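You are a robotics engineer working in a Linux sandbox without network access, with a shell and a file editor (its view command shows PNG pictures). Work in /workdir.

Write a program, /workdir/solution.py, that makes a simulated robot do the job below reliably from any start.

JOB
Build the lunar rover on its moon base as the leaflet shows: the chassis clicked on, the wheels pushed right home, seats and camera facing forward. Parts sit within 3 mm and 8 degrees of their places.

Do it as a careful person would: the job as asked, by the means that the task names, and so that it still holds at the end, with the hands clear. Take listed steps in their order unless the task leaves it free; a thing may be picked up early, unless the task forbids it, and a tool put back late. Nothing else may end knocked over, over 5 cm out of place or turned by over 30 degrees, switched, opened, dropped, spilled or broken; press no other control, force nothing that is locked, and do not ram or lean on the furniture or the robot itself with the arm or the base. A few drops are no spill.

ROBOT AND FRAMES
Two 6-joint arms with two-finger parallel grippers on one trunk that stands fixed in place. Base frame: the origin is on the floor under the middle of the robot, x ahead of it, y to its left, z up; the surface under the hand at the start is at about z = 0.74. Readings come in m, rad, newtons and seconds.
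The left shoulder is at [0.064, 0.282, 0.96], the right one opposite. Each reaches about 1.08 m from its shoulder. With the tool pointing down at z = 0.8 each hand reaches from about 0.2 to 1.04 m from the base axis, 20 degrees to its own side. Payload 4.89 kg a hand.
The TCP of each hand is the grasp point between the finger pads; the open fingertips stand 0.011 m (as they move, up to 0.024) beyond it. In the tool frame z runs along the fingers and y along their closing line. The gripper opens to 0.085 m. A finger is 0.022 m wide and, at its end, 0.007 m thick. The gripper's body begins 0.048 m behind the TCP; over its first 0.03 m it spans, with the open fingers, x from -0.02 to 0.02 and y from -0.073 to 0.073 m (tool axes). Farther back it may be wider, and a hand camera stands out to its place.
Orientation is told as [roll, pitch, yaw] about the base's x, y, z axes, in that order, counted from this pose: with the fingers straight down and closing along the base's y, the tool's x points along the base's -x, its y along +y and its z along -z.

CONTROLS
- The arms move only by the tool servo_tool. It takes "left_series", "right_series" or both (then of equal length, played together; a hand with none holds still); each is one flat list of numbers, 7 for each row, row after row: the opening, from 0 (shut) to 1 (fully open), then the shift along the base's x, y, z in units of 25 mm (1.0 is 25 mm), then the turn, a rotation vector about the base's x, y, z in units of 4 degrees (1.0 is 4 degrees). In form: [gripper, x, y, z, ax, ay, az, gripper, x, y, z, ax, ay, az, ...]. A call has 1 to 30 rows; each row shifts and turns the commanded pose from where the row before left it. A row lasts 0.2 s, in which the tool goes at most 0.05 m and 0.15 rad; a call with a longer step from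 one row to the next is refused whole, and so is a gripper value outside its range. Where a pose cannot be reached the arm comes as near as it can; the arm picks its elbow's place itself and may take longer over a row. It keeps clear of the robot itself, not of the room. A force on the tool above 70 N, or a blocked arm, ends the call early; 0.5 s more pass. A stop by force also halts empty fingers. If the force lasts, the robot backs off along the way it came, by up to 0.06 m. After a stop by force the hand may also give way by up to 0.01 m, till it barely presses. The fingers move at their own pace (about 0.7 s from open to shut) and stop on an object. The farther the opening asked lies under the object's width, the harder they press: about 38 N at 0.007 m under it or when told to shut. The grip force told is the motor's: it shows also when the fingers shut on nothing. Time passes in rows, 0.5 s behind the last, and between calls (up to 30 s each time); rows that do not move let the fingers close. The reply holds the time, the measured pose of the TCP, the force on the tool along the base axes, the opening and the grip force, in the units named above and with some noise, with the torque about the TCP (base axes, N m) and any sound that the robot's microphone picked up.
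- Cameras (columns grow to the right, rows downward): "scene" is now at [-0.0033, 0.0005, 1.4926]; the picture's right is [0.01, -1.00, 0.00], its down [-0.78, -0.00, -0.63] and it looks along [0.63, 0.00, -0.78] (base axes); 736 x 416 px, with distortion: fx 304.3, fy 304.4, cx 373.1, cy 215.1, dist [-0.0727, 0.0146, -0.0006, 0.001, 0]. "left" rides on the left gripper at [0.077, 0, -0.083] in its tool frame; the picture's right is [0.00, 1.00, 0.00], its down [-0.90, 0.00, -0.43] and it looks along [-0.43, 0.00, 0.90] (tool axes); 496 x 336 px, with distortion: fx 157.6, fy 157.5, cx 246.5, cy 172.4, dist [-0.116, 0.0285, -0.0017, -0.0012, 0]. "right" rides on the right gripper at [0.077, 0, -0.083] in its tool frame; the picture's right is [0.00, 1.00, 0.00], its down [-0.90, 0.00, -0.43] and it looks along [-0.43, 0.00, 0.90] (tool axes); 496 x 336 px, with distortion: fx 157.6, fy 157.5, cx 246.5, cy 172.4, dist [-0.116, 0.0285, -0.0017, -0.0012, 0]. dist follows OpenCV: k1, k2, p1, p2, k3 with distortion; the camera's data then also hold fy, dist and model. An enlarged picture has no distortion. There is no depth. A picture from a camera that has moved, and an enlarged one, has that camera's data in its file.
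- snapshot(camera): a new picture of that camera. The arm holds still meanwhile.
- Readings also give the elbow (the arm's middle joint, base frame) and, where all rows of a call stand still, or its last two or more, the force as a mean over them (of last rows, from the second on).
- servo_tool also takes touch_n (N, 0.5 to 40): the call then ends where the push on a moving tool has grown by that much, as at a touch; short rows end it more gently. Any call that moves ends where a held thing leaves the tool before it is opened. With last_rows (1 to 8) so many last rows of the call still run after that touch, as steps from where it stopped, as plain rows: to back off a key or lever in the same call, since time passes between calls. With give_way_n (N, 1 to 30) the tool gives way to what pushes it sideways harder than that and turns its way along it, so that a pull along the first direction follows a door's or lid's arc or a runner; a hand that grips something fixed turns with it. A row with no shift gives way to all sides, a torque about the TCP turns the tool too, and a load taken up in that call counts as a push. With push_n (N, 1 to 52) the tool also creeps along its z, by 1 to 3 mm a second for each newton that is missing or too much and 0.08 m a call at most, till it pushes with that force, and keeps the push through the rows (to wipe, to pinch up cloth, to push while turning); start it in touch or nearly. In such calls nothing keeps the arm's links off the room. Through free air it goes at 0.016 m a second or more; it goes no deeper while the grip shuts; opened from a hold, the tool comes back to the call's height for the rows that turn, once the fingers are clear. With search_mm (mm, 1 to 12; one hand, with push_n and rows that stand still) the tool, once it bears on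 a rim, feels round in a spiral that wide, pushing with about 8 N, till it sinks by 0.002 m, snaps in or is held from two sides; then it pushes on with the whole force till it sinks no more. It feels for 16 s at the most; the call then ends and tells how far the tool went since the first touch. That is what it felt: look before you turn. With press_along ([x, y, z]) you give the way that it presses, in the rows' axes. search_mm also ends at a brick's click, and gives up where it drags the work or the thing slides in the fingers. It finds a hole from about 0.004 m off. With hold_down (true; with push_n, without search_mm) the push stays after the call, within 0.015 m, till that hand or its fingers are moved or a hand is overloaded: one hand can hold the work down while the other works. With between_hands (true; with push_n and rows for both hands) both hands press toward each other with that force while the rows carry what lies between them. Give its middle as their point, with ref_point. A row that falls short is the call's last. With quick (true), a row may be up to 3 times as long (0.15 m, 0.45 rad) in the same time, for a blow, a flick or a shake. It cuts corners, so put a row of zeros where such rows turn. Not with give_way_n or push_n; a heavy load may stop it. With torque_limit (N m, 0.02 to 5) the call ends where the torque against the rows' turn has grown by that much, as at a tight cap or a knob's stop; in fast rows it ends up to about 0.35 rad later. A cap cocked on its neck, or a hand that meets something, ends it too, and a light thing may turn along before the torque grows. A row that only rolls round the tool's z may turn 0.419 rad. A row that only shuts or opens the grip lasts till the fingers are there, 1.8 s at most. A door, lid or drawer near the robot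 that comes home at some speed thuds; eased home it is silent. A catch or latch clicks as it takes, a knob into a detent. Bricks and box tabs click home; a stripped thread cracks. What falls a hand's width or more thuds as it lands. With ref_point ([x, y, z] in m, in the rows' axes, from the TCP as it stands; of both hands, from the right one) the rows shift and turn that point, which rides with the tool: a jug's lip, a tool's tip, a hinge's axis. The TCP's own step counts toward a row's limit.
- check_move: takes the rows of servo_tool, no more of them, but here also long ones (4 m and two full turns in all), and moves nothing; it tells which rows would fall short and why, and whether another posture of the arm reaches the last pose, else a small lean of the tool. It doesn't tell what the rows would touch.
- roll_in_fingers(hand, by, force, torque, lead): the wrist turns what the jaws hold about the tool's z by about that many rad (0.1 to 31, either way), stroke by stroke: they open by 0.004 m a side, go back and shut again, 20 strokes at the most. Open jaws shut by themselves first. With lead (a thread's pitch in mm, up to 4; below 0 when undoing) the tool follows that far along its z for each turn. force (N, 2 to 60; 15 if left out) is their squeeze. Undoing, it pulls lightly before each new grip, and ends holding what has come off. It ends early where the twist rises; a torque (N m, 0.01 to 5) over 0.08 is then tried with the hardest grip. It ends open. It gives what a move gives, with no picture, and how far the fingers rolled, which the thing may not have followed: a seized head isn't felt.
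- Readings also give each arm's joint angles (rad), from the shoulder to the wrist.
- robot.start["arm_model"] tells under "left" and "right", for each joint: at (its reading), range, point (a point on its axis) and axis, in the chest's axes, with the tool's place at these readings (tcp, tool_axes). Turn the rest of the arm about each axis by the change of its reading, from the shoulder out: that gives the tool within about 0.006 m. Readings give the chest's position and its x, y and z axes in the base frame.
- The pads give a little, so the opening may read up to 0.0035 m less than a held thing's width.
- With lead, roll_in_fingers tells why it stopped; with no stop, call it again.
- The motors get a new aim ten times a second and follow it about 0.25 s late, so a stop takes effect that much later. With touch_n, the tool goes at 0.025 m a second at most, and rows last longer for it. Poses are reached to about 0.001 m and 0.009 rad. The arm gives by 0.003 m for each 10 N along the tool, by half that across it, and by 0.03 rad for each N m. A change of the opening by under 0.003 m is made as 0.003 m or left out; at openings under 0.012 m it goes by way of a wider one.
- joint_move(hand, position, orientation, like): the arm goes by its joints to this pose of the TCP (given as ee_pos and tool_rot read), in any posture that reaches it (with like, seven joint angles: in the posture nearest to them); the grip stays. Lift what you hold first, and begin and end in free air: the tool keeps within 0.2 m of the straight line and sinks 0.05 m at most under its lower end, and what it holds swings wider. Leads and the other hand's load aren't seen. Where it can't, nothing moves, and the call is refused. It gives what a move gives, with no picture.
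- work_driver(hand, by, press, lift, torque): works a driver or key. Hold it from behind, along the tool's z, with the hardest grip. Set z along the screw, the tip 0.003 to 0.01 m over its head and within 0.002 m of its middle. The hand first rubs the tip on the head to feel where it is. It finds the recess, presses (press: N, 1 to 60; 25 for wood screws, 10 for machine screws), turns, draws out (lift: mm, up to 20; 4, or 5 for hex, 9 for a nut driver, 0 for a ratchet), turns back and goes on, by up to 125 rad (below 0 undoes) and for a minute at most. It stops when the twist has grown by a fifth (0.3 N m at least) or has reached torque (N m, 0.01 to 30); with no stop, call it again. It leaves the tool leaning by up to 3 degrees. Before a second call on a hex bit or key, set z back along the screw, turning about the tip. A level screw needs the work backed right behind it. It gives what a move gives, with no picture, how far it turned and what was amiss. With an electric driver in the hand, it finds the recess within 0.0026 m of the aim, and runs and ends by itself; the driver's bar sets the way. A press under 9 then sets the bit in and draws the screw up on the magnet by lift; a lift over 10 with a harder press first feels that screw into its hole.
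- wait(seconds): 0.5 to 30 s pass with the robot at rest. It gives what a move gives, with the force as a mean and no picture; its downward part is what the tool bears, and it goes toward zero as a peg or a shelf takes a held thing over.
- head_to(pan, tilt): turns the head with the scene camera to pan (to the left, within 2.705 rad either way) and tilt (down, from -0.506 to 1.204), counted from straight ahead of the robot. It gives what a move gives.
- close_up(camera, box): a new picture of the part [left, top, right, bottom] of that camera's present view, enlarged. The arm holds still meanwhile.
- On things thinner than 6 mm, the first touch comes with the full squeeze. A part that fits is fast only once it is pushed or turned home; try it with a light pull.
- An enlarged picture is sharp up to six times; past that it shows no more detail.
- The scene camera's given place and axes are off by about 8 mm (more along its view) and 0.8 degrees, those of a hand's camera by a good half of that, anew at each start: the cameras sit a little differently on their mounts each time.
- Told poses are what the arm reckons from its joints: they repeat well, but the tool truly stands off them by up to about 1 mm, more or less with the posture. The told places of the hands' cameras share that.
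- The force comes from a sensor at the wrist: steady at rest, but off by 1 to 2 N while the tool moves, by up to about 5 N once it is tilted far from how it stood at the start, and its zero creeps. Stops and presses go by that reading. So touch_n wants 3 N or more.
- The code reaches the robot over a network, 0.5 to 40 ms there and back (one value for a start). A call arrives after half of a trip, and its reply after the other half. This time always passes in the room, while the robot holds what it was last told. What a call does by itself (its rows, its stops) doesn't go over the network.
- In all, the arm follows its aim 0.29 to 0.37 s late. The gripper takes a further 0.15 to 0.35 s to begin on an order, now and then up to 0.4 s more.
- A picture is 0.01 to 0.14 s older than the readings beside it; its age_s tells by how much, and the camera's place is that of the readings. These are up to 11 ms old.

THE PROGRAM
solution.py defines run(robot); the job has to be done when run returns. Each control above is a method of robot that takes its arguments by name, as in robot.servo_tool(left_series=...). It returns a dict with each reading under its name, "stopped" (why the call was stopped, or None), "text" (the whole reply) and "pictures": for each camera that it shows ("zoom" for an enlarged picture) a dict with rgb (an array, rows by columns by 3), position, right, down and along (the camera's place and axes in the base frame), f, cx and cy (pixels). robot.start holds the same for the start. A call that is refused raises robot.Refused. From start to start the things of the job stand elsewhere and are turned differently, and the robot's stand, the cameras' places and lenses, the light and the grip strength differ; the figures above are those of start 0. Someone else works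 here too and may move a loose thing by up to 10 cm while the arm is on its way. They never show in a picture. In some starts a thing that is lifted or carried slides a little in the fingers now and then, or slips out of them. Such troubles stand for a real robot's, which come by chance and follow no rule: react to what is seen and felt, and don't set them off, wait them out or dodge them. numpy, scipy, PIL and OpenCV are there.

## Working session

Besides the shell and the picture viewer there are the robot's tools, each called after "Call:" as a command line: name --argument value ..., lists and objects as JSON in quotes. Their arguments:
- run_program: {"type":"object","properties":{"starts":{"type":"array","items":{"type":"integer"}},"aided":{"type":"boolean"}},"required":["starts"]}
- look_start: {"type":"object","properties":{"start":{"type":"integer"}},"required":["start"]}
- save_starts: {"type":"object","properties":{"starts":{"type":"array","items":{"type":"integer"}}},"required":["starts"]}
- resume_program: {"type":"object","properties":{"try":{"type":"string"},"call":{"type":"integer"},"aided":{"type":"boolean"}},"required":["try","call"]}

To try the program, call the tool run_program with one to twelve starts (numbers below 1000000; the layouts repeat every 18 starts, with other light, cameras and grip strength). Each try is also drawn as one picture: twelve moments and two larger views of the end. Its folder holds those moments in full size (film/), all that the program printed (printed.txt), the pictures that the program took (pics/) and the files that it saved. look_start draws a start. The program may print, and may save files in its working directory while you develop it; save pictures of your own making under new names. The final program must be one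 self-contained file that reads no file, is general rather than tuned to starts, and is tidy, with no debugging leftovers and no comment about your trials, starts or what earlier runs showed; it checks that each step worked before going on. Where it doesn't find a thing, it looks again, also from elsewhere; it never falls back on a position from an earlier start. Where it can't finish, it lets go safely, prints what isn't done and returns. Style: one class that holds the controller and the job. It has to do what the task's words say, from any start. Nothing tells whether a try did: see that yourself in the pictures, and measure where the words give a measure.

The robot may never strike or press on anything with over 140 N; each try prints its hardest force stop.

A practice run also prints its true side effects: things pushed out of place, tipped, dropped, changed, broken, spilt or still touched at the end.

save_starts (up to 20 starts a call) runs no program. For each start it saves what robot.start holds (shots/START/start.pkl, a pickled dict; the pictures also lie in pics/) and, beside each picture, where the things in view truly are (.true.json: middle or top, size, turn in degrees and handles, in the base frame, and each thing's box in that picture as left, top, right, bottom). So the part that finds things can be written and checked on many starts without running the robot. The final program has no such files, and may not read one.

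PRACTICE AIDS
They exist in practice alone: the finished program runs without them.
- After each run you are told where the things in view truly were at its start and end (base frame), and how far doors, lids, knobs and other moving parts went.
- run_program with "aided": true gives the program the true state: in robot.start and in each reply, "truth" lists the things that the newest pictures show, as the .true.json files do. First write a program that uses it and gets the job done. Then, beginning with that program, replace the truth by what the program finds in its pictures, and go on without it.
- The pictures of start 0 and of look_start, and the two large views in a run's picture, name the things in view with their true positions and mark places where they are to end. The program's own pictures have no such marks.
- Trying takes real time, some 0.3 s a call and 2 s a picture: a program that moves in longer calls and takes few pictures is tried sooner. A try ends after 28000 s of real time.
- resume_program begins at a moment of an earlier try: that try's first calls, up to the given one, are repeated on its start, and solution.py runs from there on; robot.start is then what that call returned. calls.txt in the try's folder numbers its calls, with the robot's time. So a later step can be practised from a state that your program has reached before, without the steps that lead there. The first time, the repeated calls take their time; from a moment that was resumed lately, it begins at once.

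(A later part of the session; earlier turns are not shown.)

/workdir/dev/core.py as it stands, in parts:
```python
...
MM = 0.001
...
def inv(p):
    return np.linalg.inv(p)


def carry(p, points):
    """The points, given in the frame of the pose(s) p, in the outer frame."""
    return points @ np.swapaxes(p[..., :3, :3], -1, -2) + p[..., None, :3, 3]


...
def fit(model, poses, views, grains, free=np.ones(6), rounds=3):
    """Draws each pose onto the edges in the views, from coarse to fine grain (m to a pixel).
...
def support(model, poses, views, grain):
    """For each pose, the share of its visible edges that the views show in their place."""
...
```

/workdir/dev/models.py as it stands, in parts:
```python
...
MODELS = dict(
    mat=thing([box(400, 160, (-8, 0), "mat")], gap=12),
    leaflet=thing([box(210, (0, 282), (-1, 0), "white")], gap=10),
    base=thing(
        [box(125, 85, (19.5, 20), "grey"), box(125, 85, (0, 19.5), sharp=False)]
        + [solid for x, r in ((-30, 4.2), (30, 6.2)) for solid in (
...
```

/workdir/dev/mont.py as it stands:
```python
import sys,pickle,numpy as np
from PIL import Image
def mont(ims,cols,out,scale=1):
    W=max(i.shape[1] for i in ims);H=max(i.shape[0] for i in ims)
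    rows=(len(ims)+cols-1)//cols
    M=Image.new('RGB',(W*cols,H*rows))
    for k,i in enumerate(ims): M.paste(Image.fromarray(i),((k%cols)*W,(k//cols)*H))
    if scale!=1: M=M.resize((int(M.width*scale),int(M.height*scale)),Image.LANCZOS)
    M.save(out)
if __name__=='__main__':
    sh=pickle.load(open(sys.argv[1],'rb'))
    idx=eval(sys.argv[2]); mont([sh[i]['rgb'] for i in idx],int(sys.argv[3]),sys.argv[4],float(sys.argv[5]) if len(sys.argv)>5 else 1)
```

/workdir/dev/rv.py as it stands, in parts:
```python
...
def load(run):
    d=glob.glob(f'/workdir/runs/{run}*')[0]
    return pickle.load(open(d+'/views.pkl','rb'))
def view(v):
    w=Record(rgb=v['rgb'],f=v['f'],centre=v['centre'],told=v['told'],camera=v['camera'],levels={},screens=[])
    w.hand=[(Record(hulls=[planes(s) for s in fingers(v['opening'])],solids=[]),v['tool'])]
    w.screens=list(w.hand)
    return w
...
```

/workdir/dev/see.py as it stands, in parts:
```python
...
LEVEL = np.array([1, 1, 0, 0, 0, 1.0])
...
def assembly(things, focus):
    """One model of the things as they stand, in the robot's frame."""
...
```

View /tmp/o.png

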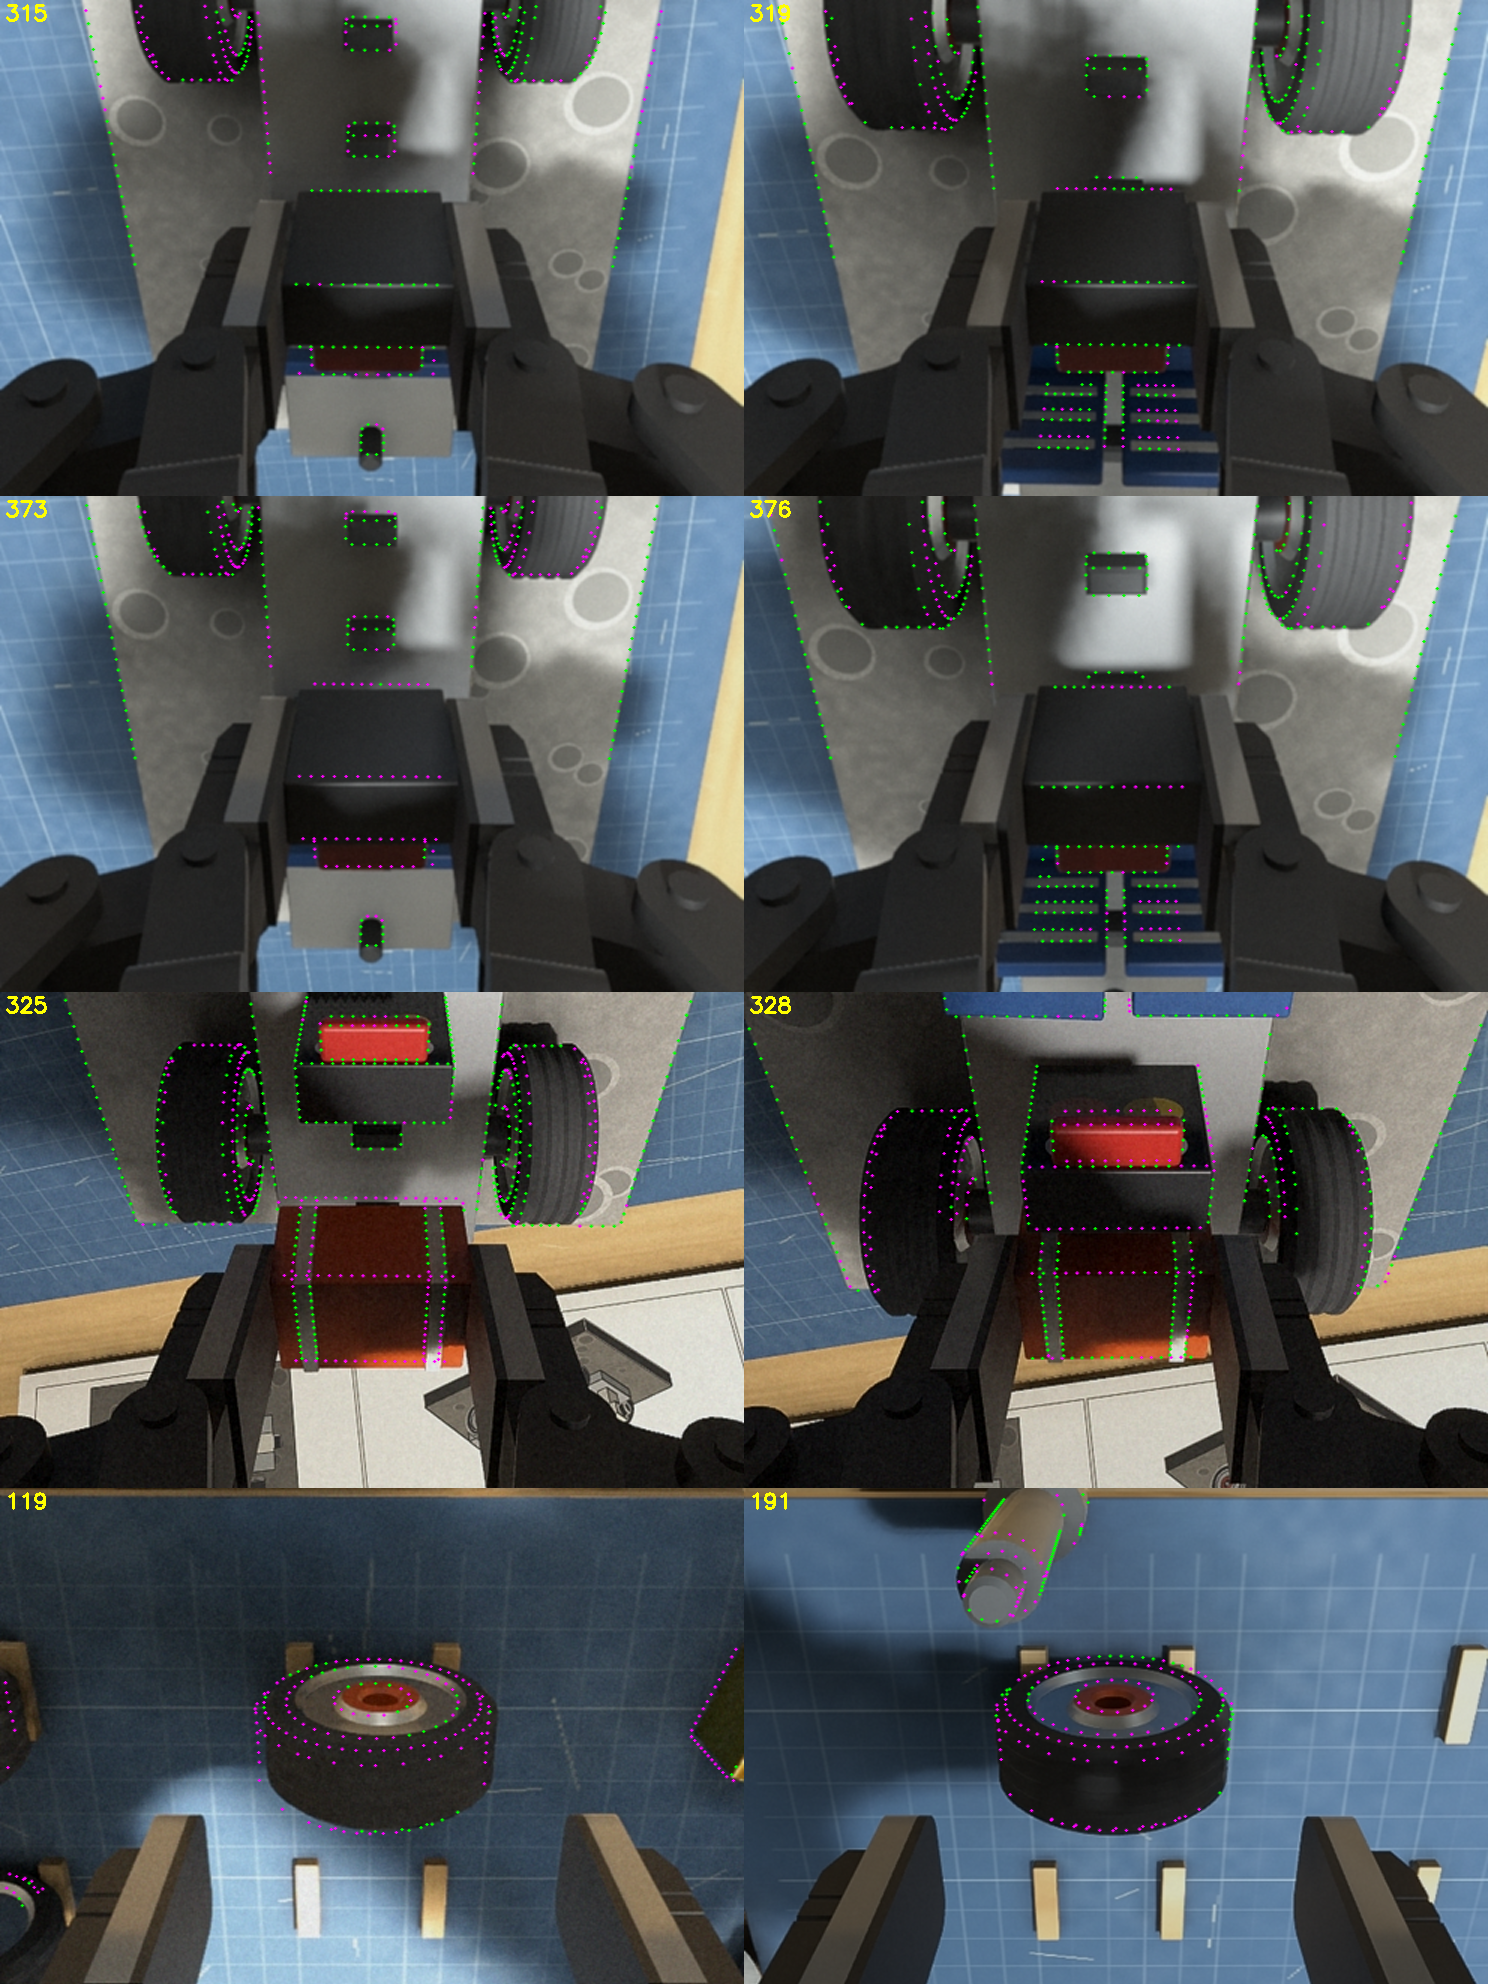

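```bash
cd /workdir/dev; cat > t12.py <<'EOF'
from rv import *
import sys
np.set_printoptions(precision=1,suppress=True,linewidth=200)
KIND=dict(block='battery')
def truths(v,kind): return [t for t in v['truth'] or [] if KIND.get(t['name'].split()[-1],t['name'].split()[-1])==kind]
for run in sys.argv[1:]:
  print(run)
  for v in load(run):
    if v['load']!='wheel' and v['load']!='seat': continue
    w=view(v); T={k:at for k,at,b in v['things'] if k in('base','chassis')}
    built=[Record(model=MODELS[k],at=at) for k,at,b in v['things'] if b]
    w.screens=w.hand+[(MODELS[v['load']],v['tool']@v['held'])]
    p=(v['tool']@v['held'])[:3,3]; R=T['base'][:3,:3]
    tb=truths(v,'base'); 
    out=f"{v['call']} {v['load']} s{v['side']} at{carry(inv(T['base']),p[None])[0]*1e3} cam{carry(inv(T['base']),w.camera[None,:3,3])[0]*1e3}"
    if tb: out+=f" e0{R.T@(T['base'][:3,3]-tb[0]['centre'])[:3]*1e3+[0,0,24]}"
    for name,things in(('built',built),('all',built+[Record(model=MODELS['base'],at=T['base'])])):
        m=assembly(things,p)
        for free in (LEVEL,np.array([1,1,1,0,0,1.])):
            c=fit(m,np.eye(4),[w],[2*MM,MM,.4*MM],free)[0]
            out+=f" |{R.T@(carry(c,p[None])[0]-p)*1e3} {np.degrees(c[1,0]):.1f} s{support(m,c,[w],.5*MM)[0]:.2f}"
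    print(out)
EOF
python t12.py 018_start0 018_start1 018_start3
```

```text
018_start0
109 wheel s-1 at[-64.3 -64.9  76.2] cam[ -64.7 -139.2  168.4] e0[0.1 0.2 0. ] |[ -0.9 -12.1   0. ] -1.0 s0.38 |[  0.4 -15.3   2.7] -0.3 s0.43 |[0.1 0.2 0. ] 0.4 s0.81 |[ 0.3 -0.1  0.6] 0.5 s0.83
112 wheel s-1 at[-64.5 -65.1  45.9] cam[ -65.3 -139.9  137.9] e0[-0.2  1.4  0. ] |[-0.  0. -0.] -0.2 s0.88 |[ 0.   0.8 -0.6] -0.2 s0.87 |[-0.3 -0.5  0. ] -0.1 s0.92 |[ 0.  -0.9  0.7] -0.1 s0.93
129 wheel s-1 at[-64.2  65.9  76.2] cam[-65.1  -9.3 168.1] e0[-0.3  1.2  0. ] |[ 1. -1.  0.] -0.4 s0.90 |[ 0.7 -0.7 -1. ] -0.4 s0.90 |[ 0.6 -0.9  0. ] -0.3 s0.91 |[ 1.1 -1.4  1.3] -0.3 s0.93
132 wheel s-1 at[-64.3  66.   45.5] cam[-64.4  -9.  137.5] e0[ 0.2 -0.2  0. ] |[-0.1  0.3 -0. ] 0.1 s0.86 |[-0.1  0.2  0.1] 0.1 s0.86 |[-0.4  0.3  0. ] 0.2 s0.90 |[ 0.1 -0.2  0.9] 0.1 s0.90
138 wheel s-1 at[-64.1  65.4  46.6] cam[-65.3 -10.2 137.8] e0[-1.2  5.   0. ] |[ 0.7 -6.6  0. ] 1.2 s0.86 |[-0.2 -5.7 -2.5] 1.2 s0.85 |[ 0.3 -6.6  0. ] 1.3 s0.89 |[ 0.8 -6.9  0.9] 1.2 s0.89
172 wheel s-1 at[ 64.1 -65.3  75.6] cam[  63.7 -139.6  167.1] e0[0.8 0.6 0. ] |[ 7.7 -1.9  0. ] 7.0 s0.45 |[ 6.9 -4.   2.2] 6.6 s0.46 |[-0.6  0.2  0. ] 0.1 s0.88 |[-0.7 -0.   0.4] -0.0 s0.89
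175 wheel s-1 at[ 64.  -65.3  45.7] cam[  63.3 -138.8  146.1] e0[-0.2 -9.4  0. ] |[ 0.   2.7 -0. ] -6.8 s0.86 |[-0.2  4.8 -1.8] -6.8 s0.87 |[-7.9  3.4  0. ] -6.7 s0.88 |[-8.1  3.1  0.5] -6.7 s0.94
182 wheel s-1 at[ 65.  -64.7  46.7] cam[  64.2 -139.1  146.7] e0[ 6.2 -2.7  0. ] |[-0.   5.1 -0. ] 1.5 s0.79 |[-0.1  7.5 -2.1] 1.5 s0.83 |[-5.   4.8 -0. ] 1.6 s0.91 |[-5.1  4.5  0.4] 1.5 s0.92
231 wheel s-1 at[64.9 65.3 76.2] cam[ 64.6  -8.7 168.2] e0[ 0.1 -0.4  0. ] |[ 0.1 -0.1  0. ] 0.0 s0.95 |[ 0.1 -0.1  0.1] 0.0 s0.95 |[ 0.1 -0.1  0. ] -0.0 s0.95 |[-0.  -0.2  0.5] 0.0 s0.95
234 wheel s-1 at[64.2 65.8 45.8] cam[ 63.2  -8.4 137.3] e0[ 0.2 -0.5  0. ] |[-0.1  0.1 -0. ] -0.1 s0.88 |[ 0.4  0.5 -0.9] -0.1 s0.90 |[-0.1  0.1 -0. ] -0.1 s0.90 |[-0.3 -0.   0.4] -0.0 s0.90
240 wheel s-1 at[65.5 65.4 46.5] cam[ 64.3  -9.8 137.4] e0[-2.1  4.7  0. ] |[ 4.3 -7.7  0. ] -2.2 s0.87 |[ 4.6 -7.  -1.8] -2.2 s0.89 |[ 0.7 -7.5  0. ] -2.2 s0.77 |[ 0.3 -7.8  0.8] -2.2 s0.80
271 seat s1 at[  9.8 -15.2  93.5] cam[  8.4 -93.9 211.3] e0[-0.1 -0.   0. ] |[-0.1  0.5  0. ] -0.4 s0.74 |[-0.1  0.4  0.1] -0.4 s0.74 |[-0.1  0.5 -0. ] -0.4 s0.77 |[-0.2  0.4  0. ] -0.4 s0.77
274 seat s1 at[  8.8 -15.1  63.3] cam[  7.7 -94.3 180.7] e0[-0.1  0.5  0. ] |[0.2 0.2 0. ] -0.1 s0.66 |[0.1 0.  0.5] -0.1 s0.68 |[0.2 0.2 0. ] -0.1 s0.68 |[0.1 0.1 0.4] -0.1 s0.69
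294 seat s1 at[ 9.1 15.4 93.4] cam[  8.1 -57.9 211.1] e0[0.1 0.8 0. ] |[-0.1 -0.  -0. ] 0.0 s0.83 |[-0.1  0.1 -0.1] 0.0 s0.83 |[-0.1 -0.  -0. ] 0.1 s0.83 |[-0.1  0.1 -0.2] 0.1 s0.84
297 seat s1 at[ 9.  14.7 62.8] cam[  8.1 -59.4 180.5] e0[0.1 0.8 0. ] |[0.  0.1 0. ] 0.0 s0.81 |[0.  0.1 0.3] 0.0 s0.82 |[0.  0.1 0. ] 0.0 s0.82 |[0.  0.1 0.2] 0.0 s0.82
018_start1
115 wheel s-1 at[-64.9 -65.8  76.1] cam[-66.6  13.3 177.3] e0[-0.1  0.1  0. ] |[ 0.3 -0.1  0. ] 0.1 s0.91 |[ 0.3 -0.1  0.1] 0.1 s0.91 |[-10.   -0.1  -0. ] -0.0 s0.64 |[-9.8  0.1  0.5] 0.0 s0.65
120 wheel s-1 at[-65.5 -65.5  46.2] cam[-67.   14.4 146.4] e0[0.1 0.1 0. ] |[-0.3  0.  -0. ] -0.2 s0.86 |[-0.3  0.1  0.1] -0.2 s0.84 |[-0.2  0.  -0. ] -0.2 s0.89 |[-0.1  0.1  0.2] -0.2 s0.88
126 wheel s-1 at[-64.  -65.5  46.7] cam[-65.4  15.  146.6] e0[ 2.2 -6.9  0. ] |[-4.1  8.6 -0. ] -2.3 s0.87 |[-4.8  8.  -1.8] -2.3 s0.87 |[-4.   8.6 -0. ] -2.4 s0.90 |[-3.8  8.8  0.4] -2.4 s0.91
142 wheel s-1 at[-64.5  65.1  76.1] cam[-65.5 143.8 177.7] e0[ 1.  -0.2  0. ] |[ 12.  -24.5   0. ] -2.4 s0.50 |[-3.5 -5.9  3.5] 3.5 s0.55 |[ 0.8 -0.3  0. ] -0.3 s0.93 |[ 6.  5. 14.] -0.3 s0.68
145 wheel s-1 at[-64.6  65.2  46.1] cam[-66.3 144.6 147.4] e0[ 1.3 -0.9  0. ] |[-0.  -0.3  0. ] -0.1 s0.92 |[0.  0.3 0.5] -0.1 s0.92 |[0.3 0.2 0. ] -0.2 s0.86 |[0.7 0.8 0.9] -0.3 s0.92
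179 wheel s-1 at[ 64.4 -65.5  75.5] cam[ 62.6  14.7 176.3] e0[ 1.  -0.4  0. ] |[ 6.   0.2 -0. ] 0.2 s0.80 |[5.9 0.4 0.7] 0.2 s0.79 |[-0.5  0.1 -0. ] 0.2 s0.94 |[-0.5  0.1  0.1] 0.2 s0.94
182 wheel s-1 at[ 64.8 -65.8  45.7] cam[ 62.2  14.6 146.5] e0[ 0.4 -0.5  0. ] |[-0.3 -0.3  0. ] -0.0 s0.86 |[-0.2  0.1  0.6] 0.1 s0.88 |[-0.1 -0.3  0. ] -0.1 s0.90 |[-0.3 -0.   0.5] -0.0 s0.92
202 wheel s-1 at[65.2 66.  75.9] cam[ 62.9 145.8 176.4] e0[ 0.2 -1.5  0. ] |[14.6  3.1 -0. ] -11.7 s0.58 |[14.6  3.2  0.1] -11.8 s0.59 |[ 0.3  0.  -0. ] 0.1 s0.91 |[ 0.4 -0.1 -0.2] 0.1 s0.91
205 wheel s-1 at[64.4 65.6 45.7] cam[ 62.4 147.7 145.5] e0[ 0.7 -0.4  0. ] |[ 0.  -0.9  0. ] 0.7 s0.93 |[-0.1  0.5  1.1] 0.8 s0.93 |[-0.8 -0.5  0. ] 0.7 s0.85 |[-1.2 -0.   0.7] 0.8 s0.90
211 wheel s-1 at[64.6 64.9 46.7] cam[ 63.5 146.  145.9] e0[0.5 2.8 0. ] |[ 0.  -6.1  0. ] -2.1 s0.88 |[ 0.  -3.2  2.4] -2.1 s0.88 |[ 3.2 -6.   0. ] -2.0 s0.87 |[ 3.  -5.7  0.4] -2.0 s0.89
244 seat s1 at[  9.5 -14.9  93.5] cam[  7.  -93.2 211.7] e0[ 1.2 -1.2  0. ] |[-0.8  1.5 -0. ] -0.1 s0.69 |[-0.9  1.2  0.9] -0.1 s0.74 |[-0.7  1.5 -0. ] -0.0 s0.71 |[-0.9  1.2  0.8] -0.1 s0.76
247 seat s1 at[  9.4 -15.1  63.3] cam[  7.2 -94.2 181.1] e0[0.4 0.4 0. ] |[ 0.1 -0.2  0. ] 0.0 s0.65 |[-0.2 -0.6  0.9] 0.0 s0.70 |[ 0.1 -0.2  0. ] -0.0 s0.66 |[-0.2 -0.6  0.9] 0.0 s0.71
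268 seat s1 at[ 8.6 14.3 94.1] cam[ 10.8  97.4 212.8] e0[0.7 0.3 0. ] |[ 0.2 -0.8  0. ] -0.1 s0.72 |[ 0.1 -0.5  0.6] -0.1 s0.73 |[ 0.2 -0.8  0. ] -0.0 s0.72 |[ 0.2 -0.5  0.7] -0.1 s0.74
271 seat s1 at[ 8.4 13.9 63.7] cam[ 17.2  98.4 179.5] e0[ 0.8 -0.4  0. ] |[-0.1  0.   0. ] 0.0 s0.67 |[-0.   0.4  0.9] 0.0 s0.71 |[-0.1  0.   0. ] 0.0 s0.68 |[-0.   0.4  0.8] 0.0 s0.72
018_start3
102 wheel s-1 at[-64.5 -65.4  75.9] cam[ -41.2 -143.6  173.9] e0[0.8 0.  0. ] |[23.2 14.8 -0. ] 22.0 s0.20 |[ 13.1 -13.3  23. ] 16.0 s0.06 |[-0.1  1.4  0. ] 0.3 s0.86 |[0.  1.2 0.4] 0.4 s0.88
105 wheel s-1 at[-64.3 -65.5  45.2] cam[ -41.9 -144.4  143. ] e0[0.3 2.6 0. ] |[-0. -0. -0.] -0.1 s0.91 |[-0.1  4.1 -3.4] -0.6 s0.94 |[-0.6 -0.2  0. ] -0.4 s0.91 |[-0.3 -0.5  0.4] -0.4 s0.92
```

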